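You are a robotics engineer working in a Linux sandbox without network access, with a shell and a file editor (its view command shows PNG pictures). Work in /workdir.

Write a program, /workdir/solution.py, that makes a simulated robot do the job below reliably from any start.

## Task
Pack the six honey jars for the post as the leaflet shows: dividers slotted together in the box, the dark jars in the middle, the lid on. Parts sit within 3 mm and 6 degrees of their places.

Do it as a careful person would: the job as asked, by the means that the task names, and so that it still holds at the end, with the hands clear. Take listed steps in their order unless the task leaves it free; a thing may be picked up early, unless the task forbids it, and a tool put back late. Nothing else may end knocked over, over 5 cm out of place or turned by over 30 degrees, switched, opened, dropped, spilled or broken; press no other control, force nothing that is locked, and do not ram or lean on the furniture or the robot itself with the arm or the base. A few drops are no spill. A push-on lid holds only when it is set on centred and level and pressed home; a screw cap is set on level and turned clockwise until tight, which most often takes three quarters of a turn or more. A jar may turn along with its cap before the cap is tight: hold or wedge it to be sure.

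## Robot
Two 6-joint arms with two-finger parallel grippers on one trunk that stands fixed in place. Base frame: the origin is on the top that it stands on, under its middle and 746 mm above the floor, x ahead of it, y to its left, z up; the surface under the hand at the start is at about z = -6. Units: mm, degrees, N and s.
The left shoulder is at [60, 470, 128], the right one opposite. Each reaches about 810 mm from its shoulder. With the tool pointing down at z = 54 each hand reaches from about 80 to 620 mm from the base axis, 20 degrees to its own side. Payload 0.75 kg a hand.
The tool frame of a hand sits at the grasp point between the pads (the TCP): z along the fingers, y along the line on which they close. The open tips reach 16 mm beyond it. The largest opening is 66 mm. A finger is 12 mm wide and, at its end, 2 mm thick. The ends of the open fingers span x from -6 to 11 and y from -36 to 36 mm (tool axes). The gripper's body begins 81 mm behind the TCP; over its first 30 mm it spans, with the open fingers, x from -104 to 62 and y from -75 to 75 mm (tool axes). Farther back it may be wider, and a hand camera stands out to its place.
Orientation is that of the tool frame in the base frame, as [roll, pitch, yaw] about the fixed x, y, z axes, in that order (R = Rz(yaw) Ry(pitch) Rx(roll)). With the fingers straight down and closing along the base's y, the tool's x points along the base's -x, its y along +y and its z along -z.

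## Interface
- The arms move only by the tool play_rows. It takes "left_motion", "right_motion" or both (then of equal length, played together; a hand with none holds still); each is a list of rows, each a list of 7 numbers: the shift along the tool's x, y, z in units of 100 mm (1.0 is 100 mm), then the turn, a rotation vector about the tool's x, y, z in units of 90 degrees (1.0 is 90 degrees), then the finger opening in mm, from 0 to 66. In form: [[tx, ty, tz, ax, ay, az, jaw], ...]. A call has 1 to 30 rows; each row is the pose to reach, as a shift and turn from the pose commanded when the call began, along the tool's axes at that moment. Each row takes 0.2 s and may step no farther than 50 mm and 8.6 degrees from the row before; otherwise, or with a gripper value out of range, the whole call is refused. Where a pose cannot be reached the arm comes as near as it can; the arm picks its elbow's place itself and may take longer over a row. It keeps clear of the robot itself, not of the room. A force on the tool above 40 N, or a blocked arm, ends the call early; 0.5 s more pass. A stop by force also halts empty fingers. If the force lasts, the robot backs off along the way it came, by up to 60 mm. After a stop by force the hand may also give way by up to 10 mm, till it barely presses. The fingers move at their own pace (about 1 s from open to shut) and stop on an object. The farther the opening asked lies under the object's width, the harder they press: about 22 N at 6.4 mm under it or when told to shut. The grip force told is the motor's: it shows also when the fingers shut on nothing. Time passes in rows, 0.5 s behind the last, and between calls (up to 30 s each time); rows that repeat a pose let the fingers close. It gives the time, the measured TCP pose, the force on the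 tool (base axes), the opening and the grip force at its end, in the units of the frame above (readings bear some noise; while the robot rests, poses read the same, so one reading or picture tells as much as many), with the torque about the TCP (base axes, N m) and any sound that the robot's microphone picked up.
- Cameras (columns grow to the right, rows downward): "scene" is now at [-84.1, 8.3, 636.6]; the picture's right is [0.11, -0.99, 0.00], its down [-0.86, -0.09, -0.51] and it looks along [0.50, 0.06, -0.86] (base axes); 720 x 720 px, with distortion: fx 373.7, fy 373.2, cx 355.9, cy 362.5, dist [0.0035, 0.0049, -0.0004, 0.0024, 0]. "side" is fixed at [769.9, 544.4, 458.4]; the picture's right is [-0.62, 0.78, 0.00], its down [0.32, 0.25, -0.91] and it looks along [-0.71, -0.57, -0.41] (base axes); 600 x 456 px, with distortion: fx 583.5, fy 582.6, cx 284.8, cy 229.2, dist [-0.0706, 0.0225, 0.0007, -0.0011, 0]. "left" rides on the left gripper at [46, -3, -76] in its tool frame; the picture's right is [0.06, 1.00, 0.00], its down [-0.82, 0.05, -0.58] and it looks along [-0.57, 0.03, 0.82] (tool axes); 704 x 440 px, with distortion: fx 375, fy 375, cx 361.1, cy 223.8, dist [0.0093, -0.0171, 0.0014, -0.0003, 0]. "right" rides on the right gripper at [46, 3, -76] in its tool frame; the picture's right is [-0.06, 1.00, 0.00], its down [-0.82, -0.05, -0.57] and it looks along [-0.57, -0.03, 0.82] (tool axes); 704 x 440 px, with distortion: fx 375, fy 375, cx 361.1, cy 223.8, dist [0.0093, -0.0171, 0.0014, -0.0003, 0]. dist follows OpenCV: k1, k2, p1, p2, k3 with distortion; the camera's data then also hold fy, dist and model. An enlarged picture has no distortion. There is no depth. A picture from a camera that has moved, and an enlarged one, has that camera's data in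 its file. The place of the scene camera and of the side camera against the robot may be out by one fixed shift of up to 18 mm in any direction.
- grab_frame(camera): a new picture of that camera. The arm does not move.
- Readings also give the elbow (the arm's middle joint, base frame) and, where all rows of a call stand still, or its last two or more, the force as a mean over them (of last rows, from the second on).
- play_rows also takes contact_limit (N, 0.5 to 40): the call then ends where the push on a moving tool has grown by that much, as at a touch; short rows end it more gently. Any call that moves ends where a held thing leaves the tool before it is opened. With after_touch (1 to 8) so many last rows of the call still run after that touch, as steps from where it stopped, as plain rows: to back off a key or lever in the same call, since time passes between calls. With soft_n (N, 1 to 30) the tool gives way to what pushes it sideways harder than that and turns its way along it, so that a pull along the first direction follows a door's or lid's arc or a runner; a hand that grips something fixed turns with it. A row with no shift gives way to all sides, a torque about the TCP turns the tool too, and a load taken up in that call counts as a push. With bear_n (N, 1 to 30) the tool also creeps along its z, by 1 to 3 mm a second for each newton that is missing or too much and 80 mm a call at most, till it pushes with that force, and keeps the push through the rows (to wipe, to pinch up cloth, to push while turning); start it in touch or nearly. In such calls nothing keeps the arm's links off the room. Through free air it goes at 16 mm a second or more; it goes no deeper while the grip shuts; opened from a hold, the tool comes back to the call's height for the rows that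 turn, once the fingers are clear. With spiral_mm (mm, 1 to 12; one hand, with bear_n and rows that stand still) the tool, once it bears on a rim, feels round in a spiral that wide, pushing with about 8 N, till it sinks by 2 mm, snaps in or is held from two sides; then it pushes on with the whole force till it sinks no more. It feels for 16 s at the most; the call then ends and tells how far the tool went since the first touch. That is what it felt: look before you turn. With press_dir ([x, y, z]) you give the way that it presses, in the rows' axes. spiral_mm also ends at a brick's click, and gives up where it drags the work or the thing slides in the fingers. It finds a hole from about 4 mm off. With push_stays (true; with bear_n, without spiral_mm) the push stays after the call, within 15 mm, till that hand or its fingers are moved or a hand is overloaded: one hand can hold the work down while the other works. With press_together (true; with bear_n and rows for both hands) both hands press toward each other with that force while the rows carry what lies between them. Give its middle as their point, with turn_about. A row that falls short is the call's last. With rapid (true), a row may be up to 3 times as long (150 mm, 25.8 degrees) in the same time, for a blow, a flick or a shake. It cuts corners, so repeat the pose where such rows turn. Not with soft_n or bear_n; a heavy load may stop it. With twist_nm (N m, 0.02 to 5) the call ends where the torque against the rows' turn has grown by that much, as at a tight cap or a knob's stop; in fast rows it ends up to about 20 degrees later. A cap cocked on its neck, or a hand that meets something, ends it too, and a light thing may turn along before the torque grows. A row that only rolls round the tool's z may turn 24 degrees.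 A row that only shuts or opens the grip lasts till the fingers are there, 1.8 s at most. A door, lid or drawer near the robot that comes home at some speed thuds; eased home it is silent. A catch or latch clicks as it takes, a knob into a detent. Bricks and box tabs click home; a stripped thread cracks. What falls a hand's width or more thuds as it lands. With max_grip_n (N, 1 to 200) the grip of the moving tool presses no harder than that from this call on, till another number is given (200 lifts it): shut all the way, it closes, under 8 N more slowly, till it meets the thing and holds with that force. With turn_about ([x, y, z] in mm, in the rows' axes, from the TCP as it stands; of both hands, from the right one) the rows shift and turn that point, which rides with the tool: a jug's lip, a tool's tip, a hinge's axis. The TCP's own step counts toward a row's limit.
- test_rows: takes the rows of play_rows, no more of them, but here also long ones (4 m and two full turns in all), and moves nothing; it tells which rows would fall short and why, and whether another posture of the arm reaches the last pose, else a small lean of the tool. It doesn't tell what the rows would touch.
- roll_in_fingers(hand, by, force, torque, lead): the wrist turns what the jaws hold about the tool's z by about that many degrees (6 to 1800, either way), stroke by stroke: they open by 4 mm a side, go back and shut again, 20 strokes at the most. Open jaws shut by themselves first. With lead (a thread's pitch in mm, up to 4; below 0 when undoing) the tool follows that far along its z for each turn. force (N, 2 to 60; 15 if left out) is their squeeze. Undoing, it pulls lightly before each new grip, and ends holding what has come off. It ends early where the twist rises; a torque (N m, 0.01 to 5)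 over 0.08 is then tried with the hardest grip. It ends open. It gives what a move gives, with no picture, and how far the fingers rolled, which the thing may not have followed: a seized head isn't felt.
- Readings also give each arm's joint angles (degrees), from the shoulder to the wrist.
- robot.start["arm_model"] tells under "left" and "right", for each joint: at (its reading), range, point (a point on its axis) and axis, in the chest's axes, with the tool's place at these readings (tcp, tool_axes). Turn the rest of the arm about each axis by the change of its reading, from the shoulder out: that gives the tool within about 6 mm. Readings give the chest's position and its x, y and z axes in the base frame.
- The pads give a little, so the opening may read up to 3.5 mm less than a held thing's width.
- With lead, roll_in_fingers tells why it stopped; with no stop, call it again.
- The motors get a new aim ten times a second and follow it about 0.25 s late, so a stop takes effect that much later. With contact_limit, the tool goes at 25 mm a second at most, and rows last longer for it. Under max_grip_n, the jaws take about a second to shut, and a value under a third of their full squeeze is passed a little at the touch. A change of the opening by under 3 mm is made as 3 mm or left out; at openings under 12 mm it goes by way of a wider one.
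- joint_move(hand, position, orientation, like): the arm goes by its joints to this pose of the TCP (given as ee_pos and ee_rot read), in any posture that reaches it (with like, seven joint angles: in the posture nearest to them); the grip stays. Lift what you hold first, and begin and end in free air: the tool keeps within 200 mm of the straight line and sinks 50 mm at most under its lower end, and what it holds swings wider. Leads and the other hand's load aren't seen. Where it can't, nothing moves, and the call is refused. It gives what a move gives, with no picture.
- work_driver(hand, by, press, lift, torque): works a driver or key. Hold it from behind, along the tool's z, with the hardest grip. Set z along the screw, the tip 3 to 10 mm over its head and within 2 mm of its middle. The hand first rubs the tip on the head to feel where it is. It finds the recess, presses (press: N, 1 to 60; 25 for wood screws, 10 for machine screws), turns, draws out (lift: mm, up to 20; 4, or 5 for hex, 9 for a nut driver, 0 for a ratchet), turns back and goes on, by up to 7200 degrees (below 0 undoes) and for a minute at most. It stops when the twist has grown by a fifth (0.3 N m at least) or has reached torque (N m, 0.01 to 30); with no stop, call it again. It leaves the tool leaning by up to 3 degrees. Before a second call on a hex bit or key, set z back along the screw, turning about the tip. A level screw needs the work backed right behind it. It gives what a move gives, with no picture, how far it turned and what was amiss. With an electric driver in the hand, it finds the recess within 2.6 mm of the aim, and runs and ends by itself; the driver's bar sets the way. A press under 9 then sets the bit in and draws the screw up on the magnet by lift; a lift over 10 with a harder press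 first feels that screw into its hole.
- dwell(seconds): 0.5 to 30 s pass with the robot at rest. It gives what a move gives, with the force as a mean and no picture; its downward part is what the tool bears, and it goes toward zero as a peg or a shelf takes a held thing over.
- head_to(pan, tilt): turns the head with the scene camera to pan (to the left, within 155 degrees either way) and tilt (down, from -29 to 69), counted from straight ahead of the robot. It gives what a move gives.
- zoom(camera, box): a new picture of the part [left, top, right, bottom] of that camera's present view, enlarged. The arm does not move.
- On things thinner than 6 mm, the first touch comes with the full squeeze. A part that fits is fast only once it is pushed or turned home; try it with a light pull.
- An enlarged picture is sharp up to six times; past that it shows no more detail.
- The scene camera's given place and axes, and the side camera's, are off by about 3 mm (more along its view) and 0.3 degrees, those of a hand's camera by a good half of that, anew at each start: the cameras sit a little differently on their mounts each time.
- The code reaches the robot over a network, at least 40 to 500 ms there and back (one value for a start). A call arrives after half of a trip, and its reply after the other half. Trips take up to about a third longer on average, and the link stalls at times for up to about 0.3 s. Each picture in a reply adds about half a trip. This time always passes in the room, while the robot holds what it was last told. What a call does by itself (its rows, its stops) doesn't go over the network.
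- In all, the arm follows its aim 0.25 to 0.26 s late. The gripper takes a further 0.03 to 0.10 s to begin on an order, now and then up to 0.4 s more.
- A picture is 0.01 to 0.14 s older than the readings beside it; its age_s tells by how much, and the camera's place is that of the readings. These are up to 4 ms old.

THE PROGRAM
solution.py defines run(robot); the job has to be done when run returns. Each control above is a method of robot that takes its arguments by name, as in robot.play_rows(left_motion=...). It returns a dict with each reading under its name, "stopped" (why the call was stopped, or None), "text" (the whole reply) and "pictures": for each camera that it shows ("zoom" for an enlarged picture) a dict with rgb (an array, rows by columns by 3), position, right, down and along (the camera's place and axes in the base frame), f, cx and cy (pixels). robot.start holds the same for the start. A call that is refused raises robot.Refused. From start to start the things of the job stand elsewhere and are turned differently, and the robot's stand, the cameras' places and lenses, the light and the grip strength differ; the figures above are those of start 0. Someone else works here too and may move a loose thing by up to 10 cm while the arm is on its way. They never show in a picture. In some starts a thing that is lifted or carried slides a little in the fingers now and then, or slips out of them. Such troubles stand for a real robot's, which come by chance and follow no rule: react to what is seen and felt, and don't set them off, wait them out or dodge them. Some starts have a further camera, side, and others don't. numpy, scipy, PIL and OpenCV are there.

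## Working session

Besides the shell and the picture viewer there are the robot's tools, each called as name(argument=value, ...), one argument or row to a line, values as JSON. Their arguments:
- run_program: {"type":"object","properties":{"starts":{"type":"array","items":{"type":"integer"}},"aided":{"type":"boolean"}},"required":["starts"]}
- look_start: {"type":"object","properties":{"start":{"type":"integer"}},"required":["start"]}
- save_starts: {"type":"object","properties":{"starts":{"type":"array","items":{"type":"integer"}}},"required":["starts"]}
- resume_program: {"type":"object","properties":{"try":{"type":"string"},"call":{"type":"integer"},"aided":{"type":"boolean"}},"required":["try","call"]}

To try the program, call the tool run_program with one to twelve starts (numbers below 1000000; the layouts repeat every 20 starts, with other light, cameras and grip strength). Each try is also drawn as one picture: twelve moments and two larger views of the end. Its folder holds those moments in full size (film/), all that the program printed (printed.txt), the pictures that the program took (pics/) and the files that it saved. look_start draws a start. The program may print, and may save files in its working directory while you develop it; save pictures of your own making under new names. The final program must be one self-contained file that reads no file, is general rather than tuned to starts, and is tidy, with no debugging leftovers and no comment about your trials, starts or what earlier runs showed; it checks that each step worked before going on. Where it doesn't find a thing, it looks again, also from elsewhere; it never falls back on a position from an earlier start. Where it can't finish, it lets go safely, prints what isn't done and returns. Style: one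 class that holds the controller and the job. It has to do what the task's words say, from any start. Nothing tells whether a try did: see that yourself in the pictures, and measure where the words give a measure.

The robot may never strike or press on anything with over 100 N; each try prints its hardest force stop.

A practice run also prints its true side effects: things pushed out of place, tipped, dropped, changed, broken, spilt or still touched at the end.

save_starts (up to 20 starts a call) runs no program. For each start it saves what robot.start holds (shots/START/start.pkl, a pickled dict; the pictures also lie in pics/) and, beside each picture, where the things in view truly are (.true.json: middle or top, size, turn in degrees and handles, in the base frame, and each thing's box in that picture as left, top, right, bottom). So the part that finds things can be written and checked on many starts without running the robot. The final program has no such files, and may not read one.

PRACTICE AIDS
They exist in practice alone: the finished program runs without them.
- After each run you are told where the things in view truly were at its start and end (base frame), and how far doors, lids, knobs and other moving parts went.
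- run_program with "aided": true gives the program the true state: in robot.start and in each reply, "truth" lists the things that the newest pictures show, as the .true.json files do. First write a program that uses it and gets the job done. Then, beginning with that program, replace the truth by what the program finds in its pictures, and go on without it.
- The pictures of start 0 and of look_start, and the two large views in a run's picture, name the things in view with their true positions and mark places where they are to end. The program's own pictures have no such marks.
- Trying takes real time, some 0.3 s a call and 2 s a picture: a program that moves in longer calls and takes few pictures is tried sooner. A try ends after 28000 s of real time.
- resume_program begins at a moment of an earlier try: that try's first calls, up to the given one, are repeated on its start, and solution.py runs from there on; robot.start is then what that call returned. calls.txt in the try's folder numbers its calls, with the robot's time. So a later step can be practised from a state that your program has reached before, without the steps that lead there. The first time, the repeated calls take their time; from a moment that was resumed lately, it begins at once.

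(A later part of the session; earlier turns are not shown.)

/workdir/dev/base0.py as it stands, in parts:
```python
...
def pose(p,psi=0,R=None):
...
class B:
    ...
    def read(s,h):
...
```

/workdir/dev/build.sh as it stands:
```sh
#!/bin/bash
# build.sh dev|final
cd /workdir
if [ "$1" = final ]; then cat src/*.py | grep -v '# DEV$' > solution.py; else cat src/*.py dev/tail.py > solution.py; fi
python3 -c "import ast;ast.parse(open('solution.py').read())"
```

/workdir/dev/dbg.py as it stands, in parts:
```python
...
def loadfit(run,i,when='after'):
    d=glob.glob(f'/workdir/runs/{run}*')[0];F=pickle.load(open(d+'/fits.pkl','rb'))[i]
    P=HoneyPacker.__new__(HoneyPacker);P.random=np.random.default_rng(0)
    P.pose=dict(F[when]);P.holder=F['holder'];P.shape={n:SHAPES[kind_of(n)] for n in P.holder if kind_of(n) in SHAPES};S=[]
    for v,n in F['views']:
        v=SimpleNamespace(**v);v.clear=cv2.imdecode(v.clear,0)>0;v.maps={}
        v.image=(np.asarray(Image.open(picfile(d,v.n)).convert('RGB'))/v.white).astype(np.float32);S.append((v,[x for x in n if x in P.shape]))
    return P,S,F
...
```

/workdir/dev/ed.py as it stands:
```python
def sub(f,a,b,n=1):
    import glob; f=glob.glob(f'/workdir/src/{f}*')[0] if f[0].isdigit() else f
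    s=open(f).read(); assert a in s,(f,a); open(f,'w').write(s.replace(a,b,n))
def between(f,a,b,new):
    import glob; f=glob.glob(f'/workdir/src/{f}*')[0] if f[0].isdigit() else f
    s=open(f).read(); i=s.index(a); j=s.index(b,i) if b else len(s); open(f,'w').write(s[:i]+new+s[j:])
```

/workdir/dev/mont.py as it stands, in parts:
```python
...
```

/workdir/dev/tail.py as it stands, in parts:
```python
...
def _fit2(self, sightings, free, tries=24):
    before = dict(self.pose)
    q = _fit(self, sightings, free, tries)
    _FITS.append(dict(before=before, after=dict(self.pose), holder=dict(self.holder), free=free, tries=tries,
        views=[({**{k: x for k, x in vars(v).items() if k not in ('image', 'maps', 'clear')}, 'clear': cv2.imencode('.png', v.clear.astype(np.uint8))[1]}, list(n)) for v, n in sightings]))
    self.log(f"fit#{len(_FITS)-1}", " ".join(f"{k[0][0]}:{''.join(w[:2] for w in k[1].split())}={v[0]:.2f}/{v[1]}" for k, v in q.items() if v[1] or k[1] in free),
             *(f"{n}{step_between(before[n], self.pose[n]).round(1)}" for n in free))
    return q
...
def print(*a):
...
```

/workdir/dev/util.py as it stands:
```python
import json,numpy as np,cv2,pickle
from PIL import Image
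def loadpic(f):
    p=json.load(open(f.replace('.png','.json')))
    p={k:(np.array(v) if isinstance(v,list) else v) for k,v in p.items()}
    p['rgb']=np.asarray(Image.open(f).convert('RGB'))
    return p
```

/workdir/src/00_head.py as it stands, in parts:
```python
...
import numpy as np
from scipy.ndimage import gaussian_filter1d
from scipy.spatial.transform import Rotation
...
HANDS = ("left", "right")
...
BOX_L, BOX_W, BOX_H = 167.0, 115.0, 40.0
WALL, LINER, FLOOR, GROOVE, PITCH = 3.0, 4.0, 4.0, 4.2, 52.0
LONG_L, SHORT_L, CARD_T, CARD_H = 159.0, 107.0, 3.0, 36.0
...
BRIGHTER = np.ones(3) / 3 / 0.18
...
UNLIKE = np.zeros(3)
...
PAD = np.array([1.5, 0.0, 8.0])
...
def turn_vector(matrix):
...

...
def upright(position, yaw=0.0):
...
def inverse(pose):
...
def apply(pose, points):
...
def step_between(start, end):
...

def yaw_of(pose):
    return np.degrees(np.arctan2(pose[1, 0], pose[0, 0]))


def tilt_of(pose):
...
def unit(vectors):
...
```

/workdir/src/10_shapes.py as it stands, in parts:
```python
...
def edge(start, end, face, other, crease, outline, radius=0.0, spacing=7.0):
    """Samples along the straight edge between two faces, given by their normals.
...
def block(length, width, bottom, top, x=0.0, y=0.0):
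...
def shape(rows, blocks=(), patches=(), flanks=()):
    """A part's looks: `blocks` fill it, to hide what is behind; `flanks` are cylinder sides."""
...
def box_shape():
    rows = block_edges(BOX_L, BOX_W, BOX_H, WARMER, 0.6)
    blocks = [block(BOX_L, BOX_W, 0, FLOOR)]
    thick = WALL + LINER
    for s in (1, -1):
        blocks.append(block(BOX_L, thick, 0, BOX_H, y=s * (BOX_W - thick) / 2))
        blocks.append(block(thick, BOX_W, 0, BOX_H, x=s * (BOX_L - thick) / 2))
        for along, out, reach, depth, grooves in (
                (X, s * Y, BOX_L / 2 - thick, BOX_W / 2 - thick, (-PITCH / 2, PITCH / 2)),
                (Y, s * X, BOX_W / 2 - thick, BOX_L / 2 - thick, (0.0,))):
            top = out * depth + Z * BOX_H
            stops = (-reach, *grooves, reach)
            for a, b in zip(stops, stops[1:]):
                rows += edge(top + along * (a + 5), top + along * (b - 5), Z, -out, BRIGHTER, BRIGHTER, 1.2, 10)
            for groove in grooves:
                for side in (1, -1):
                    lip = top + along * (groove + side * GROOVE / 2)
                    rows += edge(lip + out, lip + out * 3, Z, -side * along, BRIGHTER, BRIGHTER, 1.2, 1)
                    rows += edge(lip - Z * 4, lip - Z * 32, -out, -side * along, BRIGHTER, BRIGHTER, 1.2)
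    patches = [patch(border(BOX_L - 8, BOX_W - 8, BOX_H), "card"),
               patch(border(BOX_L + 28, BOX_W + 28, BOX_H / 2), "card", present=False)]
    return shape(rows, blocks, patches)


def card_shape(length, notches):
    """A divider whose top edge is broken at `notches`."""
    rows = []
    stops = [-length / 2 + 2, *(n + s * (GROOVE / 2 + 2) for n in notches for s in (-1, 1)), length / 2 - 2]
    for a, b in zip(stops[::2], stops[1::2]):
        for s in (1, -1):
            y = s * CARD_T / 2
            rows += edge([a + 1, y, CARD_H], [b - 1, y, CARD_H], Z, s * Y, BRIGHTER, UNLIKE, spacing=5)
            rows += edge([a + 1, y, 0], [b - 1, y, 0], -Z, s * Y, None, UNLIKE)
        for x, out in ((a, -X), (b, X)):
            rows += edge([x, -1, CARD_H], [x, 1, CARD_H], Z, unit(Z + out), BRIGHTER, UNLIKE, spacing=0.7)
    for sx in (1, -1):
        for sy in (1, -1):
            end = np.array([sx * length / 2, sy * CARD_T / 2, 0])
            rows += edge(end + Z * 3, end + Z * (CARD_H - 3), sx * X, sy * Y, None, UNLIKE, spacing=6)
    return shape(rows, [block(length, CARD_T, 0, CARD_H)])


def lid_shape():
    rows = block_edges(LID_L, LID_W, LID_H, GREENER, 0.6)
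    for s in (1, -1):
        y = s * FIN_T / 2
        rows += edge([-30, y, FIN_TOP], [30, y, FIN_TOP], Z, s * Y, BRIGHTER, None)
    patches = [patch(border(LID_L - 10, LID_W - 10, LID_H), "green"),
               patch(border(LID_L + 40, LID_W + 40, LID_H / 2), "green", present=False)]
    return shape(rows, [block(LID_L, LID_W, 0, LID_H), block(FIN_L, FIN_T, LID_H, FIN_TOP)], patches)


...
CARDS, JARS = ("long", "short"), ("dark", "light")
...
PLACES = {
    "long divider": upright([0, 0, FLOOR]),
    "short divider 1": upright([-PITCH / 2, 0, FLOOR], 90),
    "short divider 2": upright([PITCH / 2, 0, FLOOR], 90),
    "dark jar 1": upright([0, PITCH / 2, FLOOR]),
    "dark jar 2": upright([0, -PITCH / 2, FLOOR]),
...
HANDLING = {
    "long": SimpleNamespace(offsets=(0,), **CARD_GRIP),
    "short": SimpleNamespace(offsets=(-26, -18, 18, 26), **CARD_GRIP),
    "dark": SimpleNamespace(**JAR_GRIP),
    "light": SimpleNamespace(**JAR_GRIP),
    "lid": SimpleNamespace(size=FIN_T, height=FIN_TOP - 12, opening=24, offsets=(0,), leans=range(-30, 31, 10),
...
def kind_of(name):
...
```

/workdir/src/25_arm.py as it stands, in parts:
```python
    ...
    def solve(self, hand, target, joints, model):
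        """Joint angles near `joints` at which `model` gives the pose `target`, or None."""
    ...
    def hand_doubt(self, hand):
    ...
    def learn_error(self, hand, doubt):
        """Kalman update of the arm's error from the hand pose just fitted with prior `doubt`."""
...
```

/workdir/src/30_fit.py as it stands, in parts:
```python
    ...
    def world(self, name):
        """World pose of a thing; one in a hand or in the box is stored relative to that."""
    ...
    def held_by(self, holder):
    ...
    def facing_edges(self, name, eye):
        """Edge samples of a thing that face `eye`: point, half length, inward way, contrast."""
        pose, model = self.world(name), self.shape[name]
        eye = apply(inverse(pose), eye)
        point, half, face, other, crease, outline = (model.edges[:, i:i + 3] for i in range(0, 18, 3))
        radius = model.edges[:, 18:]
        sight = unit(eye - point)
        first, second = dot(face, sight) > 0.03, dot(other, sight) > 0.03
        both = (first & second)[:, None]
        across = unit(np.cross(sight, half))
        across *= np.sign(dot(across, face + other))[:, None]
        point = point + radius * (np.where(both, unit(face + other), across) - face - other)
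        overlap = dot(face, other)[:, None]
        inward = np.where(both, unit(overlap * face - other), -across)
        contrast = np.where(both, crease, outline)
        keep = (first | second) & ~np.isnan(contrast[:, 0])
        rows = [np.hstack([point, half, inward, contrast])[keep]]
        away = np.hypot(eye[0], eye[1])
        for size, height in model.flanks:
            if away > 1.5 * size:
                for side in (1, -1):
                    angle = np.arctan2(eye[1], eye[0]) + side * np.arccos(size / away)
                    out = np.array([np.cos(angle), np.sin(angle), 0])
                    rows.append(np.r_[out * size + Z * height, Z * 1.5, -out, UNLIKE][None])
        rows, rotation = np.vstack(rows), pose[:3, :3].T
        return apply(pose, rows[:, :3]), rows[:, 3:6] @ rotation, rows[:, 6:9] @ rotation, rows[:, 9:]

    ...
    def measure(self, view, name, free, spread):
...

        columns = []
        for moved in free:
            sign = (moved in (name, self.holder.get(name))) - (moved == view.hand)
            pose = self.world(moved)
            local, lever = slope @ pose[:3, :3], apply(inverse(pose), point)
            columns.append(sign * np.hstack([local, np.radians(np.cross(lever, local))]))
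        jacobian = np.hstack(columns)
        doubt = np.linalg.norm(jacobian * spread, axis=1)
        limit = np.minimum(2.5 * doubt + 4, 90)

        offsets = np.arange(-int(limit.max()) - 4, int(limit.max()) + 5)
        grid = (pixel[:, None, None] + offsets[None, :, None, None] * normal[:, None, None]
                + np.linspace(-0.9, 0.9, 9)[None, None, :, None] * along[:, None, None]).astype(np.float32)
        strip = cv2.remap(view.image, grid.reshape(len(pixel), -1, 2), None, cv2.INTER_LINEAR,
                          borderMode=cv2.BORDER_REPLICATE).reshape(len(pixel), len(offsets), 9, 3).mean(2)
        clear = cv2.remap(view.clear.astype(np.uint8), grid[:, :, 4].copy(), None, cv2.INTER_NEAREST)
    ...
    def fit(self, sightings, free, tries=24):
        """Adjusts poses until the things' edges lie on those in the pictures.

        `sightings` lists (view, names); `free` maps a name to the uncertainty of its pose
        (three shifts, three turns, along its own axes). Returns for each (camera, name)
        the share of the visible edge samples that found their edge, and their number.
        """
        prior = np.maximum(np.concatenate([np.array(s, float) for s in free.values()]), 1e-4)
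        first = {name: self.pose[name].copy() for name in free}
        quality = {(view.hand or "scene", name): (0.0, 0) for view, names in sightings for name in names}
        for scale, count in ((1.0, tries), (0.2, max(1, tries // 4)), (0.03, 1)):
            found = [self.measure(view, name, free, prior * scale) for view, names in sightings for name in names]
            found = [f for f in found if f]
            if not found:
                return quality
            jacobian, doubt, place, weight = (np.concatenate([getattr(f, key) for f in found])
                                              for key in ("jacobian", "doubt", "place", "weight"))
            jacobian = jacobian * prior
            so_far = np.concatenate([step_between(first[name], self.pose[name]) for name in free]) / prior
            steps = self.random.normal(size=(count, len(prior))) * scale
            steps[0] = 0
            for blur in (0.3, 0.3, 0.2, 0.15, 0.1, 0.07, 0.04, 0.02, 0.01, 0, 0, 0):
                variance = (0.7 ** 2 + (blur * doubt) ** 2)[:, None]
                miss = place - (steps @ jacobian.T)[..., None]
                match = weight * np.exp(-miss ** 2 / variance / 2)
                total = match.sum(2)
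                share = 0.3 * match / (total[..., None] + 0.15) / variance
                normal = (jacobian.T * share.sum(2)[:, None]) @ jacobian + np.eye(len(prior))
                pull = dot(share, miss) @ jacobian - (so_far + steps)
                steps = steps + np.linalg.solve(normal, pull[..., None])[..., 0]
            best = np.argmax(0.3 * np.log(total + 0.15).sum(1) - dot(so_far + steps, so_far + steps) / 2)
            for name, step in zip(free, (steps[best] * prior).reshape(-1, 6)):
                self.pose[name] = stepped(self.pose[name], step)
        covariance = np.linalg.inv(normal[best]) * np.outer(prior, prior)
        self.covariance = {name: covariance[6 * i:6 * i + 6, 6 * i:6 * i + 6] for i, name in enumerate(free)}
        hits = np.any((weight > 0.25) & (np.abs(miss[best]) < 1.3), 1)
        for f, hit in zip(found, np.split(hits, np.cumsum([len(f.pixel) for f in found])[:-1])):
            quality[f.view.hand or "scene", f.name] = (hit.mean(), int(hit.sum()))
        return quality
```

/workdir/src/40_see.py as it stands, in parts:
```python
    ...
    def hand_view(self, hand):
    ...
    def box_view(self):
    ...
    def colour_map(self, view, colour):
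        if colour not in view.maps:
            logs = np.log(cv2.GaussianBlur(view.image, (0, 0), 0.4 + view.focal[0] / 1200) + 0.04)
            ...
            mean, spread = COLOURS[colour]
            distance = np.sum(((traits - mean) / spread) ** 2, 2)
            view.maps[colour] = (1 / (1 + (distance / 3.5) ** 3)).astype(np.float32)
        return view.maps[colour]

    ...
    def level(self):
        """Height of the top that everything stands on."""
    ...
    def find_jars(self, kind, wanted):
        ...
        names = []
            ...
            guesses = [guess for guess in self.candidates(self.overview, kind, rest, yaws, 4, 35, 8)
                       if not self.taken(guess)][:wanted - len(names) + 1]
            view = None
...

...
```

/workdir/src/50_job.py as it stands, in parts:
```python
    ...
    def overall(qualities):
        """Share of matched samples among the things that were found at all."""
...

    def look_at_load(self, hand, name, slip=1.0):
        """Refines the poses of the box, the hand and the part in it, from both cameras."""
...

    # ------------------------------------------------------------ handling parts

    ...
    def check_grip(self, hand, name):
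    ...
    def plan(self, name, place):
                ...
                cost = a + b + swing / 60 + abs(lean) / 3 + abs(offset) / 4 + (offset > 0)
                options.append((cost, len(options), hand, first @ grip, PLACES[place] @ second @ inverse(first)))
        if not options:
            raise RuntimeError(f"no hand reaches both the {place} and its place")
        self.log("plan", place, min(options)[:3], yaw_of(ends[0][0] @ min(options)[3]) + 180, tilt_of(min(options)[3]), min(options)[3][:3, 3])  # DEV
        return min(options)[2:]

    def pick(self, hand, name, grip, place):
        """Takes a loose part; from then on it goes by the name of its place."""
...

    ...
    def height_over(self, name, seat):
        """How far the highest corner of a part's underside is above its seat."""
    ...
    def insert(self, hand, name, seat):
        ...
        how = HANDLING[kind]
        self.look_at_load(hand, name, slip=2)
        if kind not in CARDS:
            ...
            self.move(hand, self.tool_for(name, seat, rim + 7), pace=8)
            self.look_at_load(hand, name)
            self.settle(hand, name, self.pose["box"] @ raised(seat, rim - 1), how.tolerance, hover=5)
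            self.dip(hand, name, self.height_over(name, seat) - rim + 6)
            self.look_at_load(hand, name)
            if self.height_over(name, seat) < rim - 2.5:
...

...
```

View /workdir/start0/pics/000_side.png

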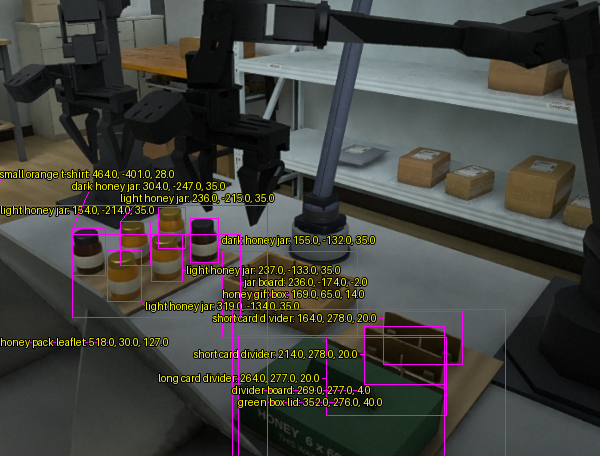

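```bash
cd /workdir
python3 - <<'E'
exec(open('dev/ed.py').read())
between('10','def card_shape','def lid_shape','''def card_shape(length, slots, slots_up):
    """A divider: plates with cut corners, joined over half their height between them."""
    def across(x, z, face, other, crease, outline):
        return edge([x, -1, z], [x, 1, z], face, other, crease, outline, spacing=0.7)

    rows = []
    stops = [-length / 2, *(slot + s * GROOVE / 2 for slot in slots for s in (-1, 1)), length / 2]
    for a, b in zip(stops[::2], stops[1::2]):
        for s in (1, -1):
            y = s * CARD_T / 2
            rows += edge([a + 3, y, CARD_H], [b - 3, y, CARD_H], Z, s * Y, BRIGHTER, UNLIKE, spacing=5)
            rows += edge([a + 3, y, 0], [b - 3, y, 0], -Z, s * Y, None, UNLIKE)
        for x, s in ((a, -1), (b, 1)):
            chamfer, end = unit(Z + s * X), abs(x) == length / 2
            low, high = (0, CARD_H) if end else (CARD_H / 2, CARD_H) if slots_up else (0, CARD_H / 2)
            for y in (CARD_T / 2, -CARD_T / 2):
                rows += edge([x, y, low + 3], [x, y, high - 3], s * X, np.sign(y) * Y, None, UNLIKE, spacing=6)
            if end or slots_up:
                rows += across(x - 2 * s, CARD_H, Z, chamfer, None, UNLIKE)
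                rows += across(x, CARD_H - 2, chamfer, s * X, BRIGHTER, UNLIKE)
            else:
                rows += across(x - 2 * s, CARD_H, Z, chamfer, BRIGHTER, BRIGHTER)
                rows += across(x, CARD_H, Z, -s * X, BRIGHTER, BRIGHTER)
    return shape(rows, [block(length, CARD_T, 0, CARD_H)])


''')
sub('10','(-PITCH / 2, PITCH / 2)),\n    "short": card_shape(SHORT_L, (0.0,)),','(-PITCH / 2, PITCH / 2), slots_up=True),\n    "short": card_shape(SHORT_L, (0.0,), slots_up=False),')
sub('30','''        contrast = np.where(both, crease, outline)
''','''        lit = np.sign((face - other) @ pose[2, :3] + 0.2)[:, None]
        contrast = np.where(both, crease * lit, outline)
''')
E
cat > dev/t14.py <<'E'
exec(open('/workdir/dev/dbg.py').read().split("if __name__")[0])
# replay the in-hand fits of cards with the present model, chained
for run in sys.argv[1:]:
    F=pickle.load(open(f'/workdir/runs/{run}/fits.pkl','rb'));cur=None;line='';k=0
    for i,f in enumerate(F):
        held=[n for n,h in f['holder'].items() if h in HANDS and n in f['free'] and n!='fingers']
        if not held or kind_of(held[0]) not in CARDS: continue
        n=held[0]
        if n!=cur:
            if line: print(line)
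            cur=n;ref=a=f['before'][n];line=f"{run[4:]} {n[:2]}{n[-1]} #{i} x{ref[0,3]:.0f} ";k=0
        k+=1
        if k>9: continue
        P,S,_=loadfit(run,i,'before');P.pose[n]=a;q=P.fit(S,f['free'],f['tries']);a=P.pose[n]
        p=apply(inverse(ref),PAD);d=apply(a,p)-PAD;r=turn_vector(a[:3,:3]@ref[:3,:3].T)
        line+=f"({d[0]:.1f},{d[2]:.1f},{r[1]:.1f}|{q[f['holder'][n],n][0]:.2f}) "
    print(line)
E
for s in 1 3 4 5 9 11; do python3 dev/t14.py 011_start$s > /tmp/o$s & done; wait; cat /tmp/o{1,3,4,5,9,11}
```

```text
start3 lor #13 x1 (-0.0,0.2,-0.2|0.92) (0.1,-0.1,-0.0|0.95) (0.2,-0.2,0.1|0.92) (0.3,-0.2,-0.1|0.97) 
start3 sh1 #29 x20 (-0.2,-0.0,-0.4|0.97) (-0.3,0.0,-0.4|0.94) (-0.2,0.0,-0.4|0.94) (-0.1,-0.3,-0.3|0.97) 
start3 sh2 #46 x-16 (0.1,0.2,-0.3|0.80) (0.3,-0.0,-0.2|0.85) (0.3,-0.1,-0.1|0.77) (0.7,-0.6,0.1|0.93) 
start4 lor #14 x2 (0.1,-0.1,-0.0|0.98) (-0.1,-0.1,0.1|0.98) (0.1,-0.2,0.0|0.98) (0.3,3.8,0.1|0.98) 
start4 sh1 #30 x-16 (0.0,-0.4,-0.1|0.84) (0.1,-0.5,0.0|0.88) (-0.0,-0.3,-0.3|0.98) (0.3,-0.6,-1.5|0.98) (0.1,-0.6,-0.9|1.00) (0.2,-0.8,-1.6|1.00) (0.1,-0.7,-1.8|0.89) (0.1,-0.7,-1.8|0.93) (1.3,-2.4,-2.3|0.78) 
start5 lor #13 x1 (0.2,0.5,-0.3|0.75) (0.2,0.3,-0.2|0.75) (0.3,-0.3,-0.5|0.76) (0.3,0.2,-0.2|0.95) 
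start5 sh1 #29 x-16 (0.1,0.1,-0.1|0.85) (-0.1,0.3,-0.1|0.82) (-0.0,0.2,-0.1|0.82) (0.0,0.1,-2.5|0.82) (0.1,-0.1,-1.8|0.82) 
start5 sh2 #47 x-15 (-0.2,0.3,-0.2|0.81) (-0.1,0.1,-0.1|0.84) (-0.0,0.0,-0.1|0.88) (0.1,-0.2,0.2|0.95) 
start9 lor #13 x2 (0.2,-0.2,0.1|0.97) (0.2,-0.3,0.1|0.97) (0.2,-0.4,0.0|0.95) (0.6,-0.4,-0.6|0.95) 
start9 sh1 #29 x-17 (0.4,-0.3,0.2|0.93) (0.4,-0.3,0.3|0.91) (0.4,-0.2,0.2|0.90) (0.5,-0.3,-0.4|0.98) (0.3,-0.1,0.6|0.98) (0.2,-0.1,1.2|1.00) (0.3,-0.3,1.3|0.98) (0.3,-0.3,1.3|0.96) (0.4,-0.5,-1.0|1.00) 
start9 sh2 #70 x-16 (-0.1,-0.2,0.2|0.95) (-0.1,-0.1,0.1|0.88) (-0.1,-0.1,0.0|0.89) (-0.1,-0.2,0.2|0.98) 
start11 lor #13 x2 (-0.4,-0.1,-0.2|0.95) (-0.4,-0.2,-0.2|0.92) (-0.4,-0.2,-0.2|0.87) (-0.3,-0.2,-0.6|0.92) 
start11 sh1 #29 x19 (-0.1,-0.1,-0.1|1.00) (-0.1,-0.0,-0.1|0.97) (-0.1,-0.1,-0.1|1.00) (-0.0,-0.3,-0.0|1.00) 
start11 sh2 #46 x20 (0.0,0.2,-0.3|0.85) (-0.0,0.2,-0.4|0.91) (0.1,0.1,-0.2|0.88) (0.2,-0.2,-0.1|0.90) Traceback (most recent call last):
  File "/workdir/dev/t14.py", line 16, in <module>
    line+=f"({d[0]:.1f},{d[2]:.1f},{r[1]:.1f}|{q[f['holder'][n],n][0]:.2f}) "
                                               ~^^^^^^^^^^^^^^^^^^
KeyError: ('left', 'long divider')
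```

```bash
cd /workdir && cat > dev/t15.py <<'E'
exec(open('/workdir/dev/dbg.py').read().split("if __name__")[0])
rng=np.random.default_rng(1);out=[]
for run in sys.argv[1:]:
    F=pickle.load(open(f'/workdir/runs/{run}/fits.pkl','rb'))
    for i,f in enumerate(F):
        held=[n for n,h in f['holder'].items() if h in HANDS and n in f['free'] and n!='fingers']
        if not held or 'box' not in f['free'] or f['tries']!=24: continue
        n=held[0];h=f['holder'][n]
        P,S,_=loadfit(run,i,'before')
        if (h,n) not in [(v.hand,x) for v,ns in S for x in ns]: print('odd',run,i,[(v.hand,ns) for v,ns in S]); continue
        hgt=(inverse(P.pose['box'])@P.world(n))[2,3]-PLACES[n][2,3]
        ov=lambda q,x:P.overall([q[h,x],q['scene',x]])
        q=P.fit(S,f['free'],24);r=[kind_of(n),hgt,ov(q,'box'),ov(q,n)]
        if hgt>20 and rng.random()<.5:
            P.pose=dict(f['before']);a=rng.random()*6.28;d=rng.uniform(25,90);P.pose['box']=P.pose['box']@upright([d*np.cos(a),d*np.sin(a),0],rng.normal()*10)
            fr=dict(f['free']);fr['box']=[8,8,.1,.03,.03,5.6];q=P.fit(S,fr,80);r.append(ov(q,'box'))
        else: r.append(np.nan)
        out.append(r)
pickle.dump(out,open(f'/tmp/q_{sys.argv[1]}.pkl','wb'))
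E
nproc; rm -f /tmp/q_*; for s in 1 3 5 10 11 13; do OMP_NUM_THREADS=1 python3 dev/t15.py 011_start$s 2>&1 | tail -3 & done; wait; python3 - <<'E'
import pickle,glob,numpy as np
np.set_printoptions(precision=2,suppress=True)
R=sum((pickle.load(open(f,'rb')) for f in glob.glob('/tmp/q_*')),[])
for k in('long','short','dark','light','lid'):
    for lo,hi in((-9,20),(20,200)):
        a=np.array([r[1:] for r in R if r[0]==k and lo<r[1]<=hi])
        print(k,lo,len(a),'box',np.percentile(a[:,1],[0,10,50]),'part',np.percentile(a[:,2],[0,10,50]),'false',np.nanpercentile(a[:,3],[50,90,100]) if lo>0 else '')
E
```

```text
2
          ~~~~~~~^^^^^^^^^^^^^^^^
  File "<string>", line 55, in loadfit
IndexError: list index out of range
long -9 5 box [0.9  0.9  0.92] part [0.79 0.84 0.94] false 
long 20 15 box [0.94 0.95 0.96] part [0.76 0.78 0.87] false [0.54 0.68 0.71]
short -9 11 box [0.87 0.88 0.91] part [0.79 0.84 0.95] false 
short 20 30 box [0.87 0.91 0.94] part [0.77 0.81 0.89] false [0.42 0.53 0.59]
dark -9 20 box [0.9  0.91 0.95] part [0.78 0.78 0.83] false 
dark 20 30 box [0.92 0.93 0.95] part [0.87 0.92 0.97] false [0.08 0.13 0.16]
light -9 38 box [0.87 0.88 0.92] part [0.74 0.79 0.85] false 
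light 20 57 box [0.86 0.89 0.92] part [0.83 0.87 0.96] false [0.13 0.46 0.56]
lid -9 15 box [0.59 0.59 1.  ] part [0.94 0.94 1.  ] false 
lid 20 12 box [0.69 0.75 0.98] part [0.94 0.95 1.  ] false [0.15 0.28 0.31]
```

```bash
cd /workdir && python3 - <<'E'
exec(open('dev/ed.py').read())
sub('/workdir/dev/dbg.py',"d=glob.glob(f'/workdir/runs/{run}*')[0]","d=f'/workdir/runs/{run}'")
sub('00','from scipy.ndimage','from scipy.linalg import block_diag\nfrom scipy.ndimage')
sub('00','def yaw_of','''def about(point, spread):
    """Uncertainty of a pose, as a matrix, whose turns go round `point` and not its origin."""
    matrix = np.eye(6)
    matrix[:3, 3:] = np.radians(np.cross(point, np.eye(3))).T
    return matrix * np.maximum(spread, 1e-4)


def yaw_of''')
sub('30','doubt = np.linalg.norm(jacobian * spread, axis=1)','doubt = np.linalg.norm(jacobian @ spread, axis=1)')
sub('30','''(three shifts, three turns, along its own axes). Returns for each (camera, name)
        the share of the visible edge samples that found their edge, and their number.''','''(three shifts and three turns along its own axes, or a matrix). Returns for each (camera,
        name) the share of the visible edge samples that found their edge, and their number.''')
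sub('30','prior = np.maximum(np.concatenate([np.array(s, float) for s in free.values()]), 1e-4)','prior = block_diag(*(spread if np.ndim(spread) == 2 else about(0 * X, spread) for spread in free.values()))')
sub('30','jacobian = jacobian * prior','jacobian = jacobian @ prior')
sub('30','so_far = np.concatenate([step_between(first[name], self.pose[name]) for name in free]) / prior','so_far = np.linalg.solve(prior, np.concatenate([step_between(first[name], self.pose[name]) for name in free]))')
sub('30','(steps[best] * prior).reshape','(prior @ steps[best]).reshape')
sub('30','np.linalg.inv(normal[best]) * np.outer(prior, prior)','prior @ np.linalg.inv(normal[best]) @ prior.T')
sub('40','view.maps[colour] = (1 / (1 + (distance / 3.5) ** 3)).astype(np.float32)','view.maps[colour] = (np.maximum(view.clear, colour != "black") / (1 + (distance / 3.5) ** 3)).astype(np.float32)')
sub('40','[:wanted - len(names) + 1]','[:wanted - len(names) + 3]')
between('50','    def look_at_load','    # ------------------------------------------------------------ handling','''    def look_at_load(self, hand, name, slide=1.5, twist=1.0):
        """Refines the poses of the box, the hand and the part in it, from both cameras.

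        `slide` and `twist` tell how far the part may have sunk and turned between the pads.
        """
        self.check_grip(hand, name)
        names = [n for n in self.shape if n == "box" or self.holder[n]]
        sightings = [(self.hand_view(hand), names), (self.box_view(), names)]
        doubt, before = self.hand_doubt(hand), dict(self.pose)
        covered = kind_of(name) == "lid"
        least = 0.75 if not covered else 0.45 * (self.world(name)[2, 3] > self.level() + BOX_H)
        for moved, wider, tries in ((1, 1, 24), (8, 2.5, 80)):
            free = {hand: doubt, name: self.play_in_grip(name, slide * wider, twist * wider),
                    "box": [moved, moved, 0.1, 0.03, 0.03, 0.7 * moved],
                    **{n: HANDLING[kind_of(n)].play for n in self.held_by("box")}}
            quality = self.fit(sightings, free, tries)
            box, part = (self.overall([quality[hand, n], quality["scene", n]]) for n in ("box", name))
            if box >= least and part > 0.6:
                self.learn_error(hand, doubt)
                return
            self.pose.update(before)
        raise RuntimeError("the box has moved" if box < least else f"the {name} has shifted in the fingers")

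    def play_in_grip(self, name, slide, twist):
        loose = [1.5, 0.8, slide, 0.8, twist, 0] if kind_of(name) in JARS else [1, 0.4, slide, 0.3, twist, 0.3]
        return about(apply(inverse(self.pose[name]), PAD), loose)

''')
sub('50','''options.append((cost, len(options), hand, first @ grip, PLACES[place] @ second @ inverse(first)))''','''options.append((cost, len(options), first, hand, grip, PLACES[place] @ second))''')
between('50','        self.log("plan"','    def pick','''        _, _, first, hand, grip, seat = min(options)
        self.pose[name] = self.pose[name] @ first
        self.log("plan", place, min(options)[0], hand, yaw_of(self.world(name) @ grip) + 180, 180 - tilt_of(grip), grip[:3, 3])  # DEV
        return hand, grip, seat

''')
sub('50','self.look_at_load(hand, name, slip=2)','self.look_at_load(hand, name, slide=4, twist=1.5)')
sub('50','''- rim + 6)
            self.look_at_load(hand, name)''','''- rim + 6)
            self.look_at_load(hand, name, twist=3)''')
sub('50','''+ push)
            self.look_at_load(hand, name)
            if self.height_over(name, seat) < 1.5 + push / 8:''','''+ push)
            self.look_at_load(hand, name, twist=3)
            if self.height_over(name, seat) < 1 + push / 4:''')
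E
sed -i "s/for k, v in q.items() if v\[1\] or k\[1\] in free)/for k, v in q.items() if v[1] or (k[1] in free and self.holder.get(k[1]) != 'box'))/; s/for n in free))$/for n in free if self.holder.get(n) != 'box' or len(free) == 1))/" dev/tail.py; grep -n "fit#" -A1 dev/tail.py; dev/build.sh dev
```

```text
18:    self.log(f"fit#{len(_FITS)-1}", " ".join(f"{k[0][0]}:{''.join(w[:2] for w in k[1].split())}={v[0]:.2f}/{v[1]}" for k, v in q.items() if v[1] or (k[1] in free and self.holder.get(k[1]) != 'box')),
19-             *(f"{n}{step_between(before[n], self.pose[n]).round(1)}" for n in free if self.holder.get(n) != 'box' or len(free) == 1))
```

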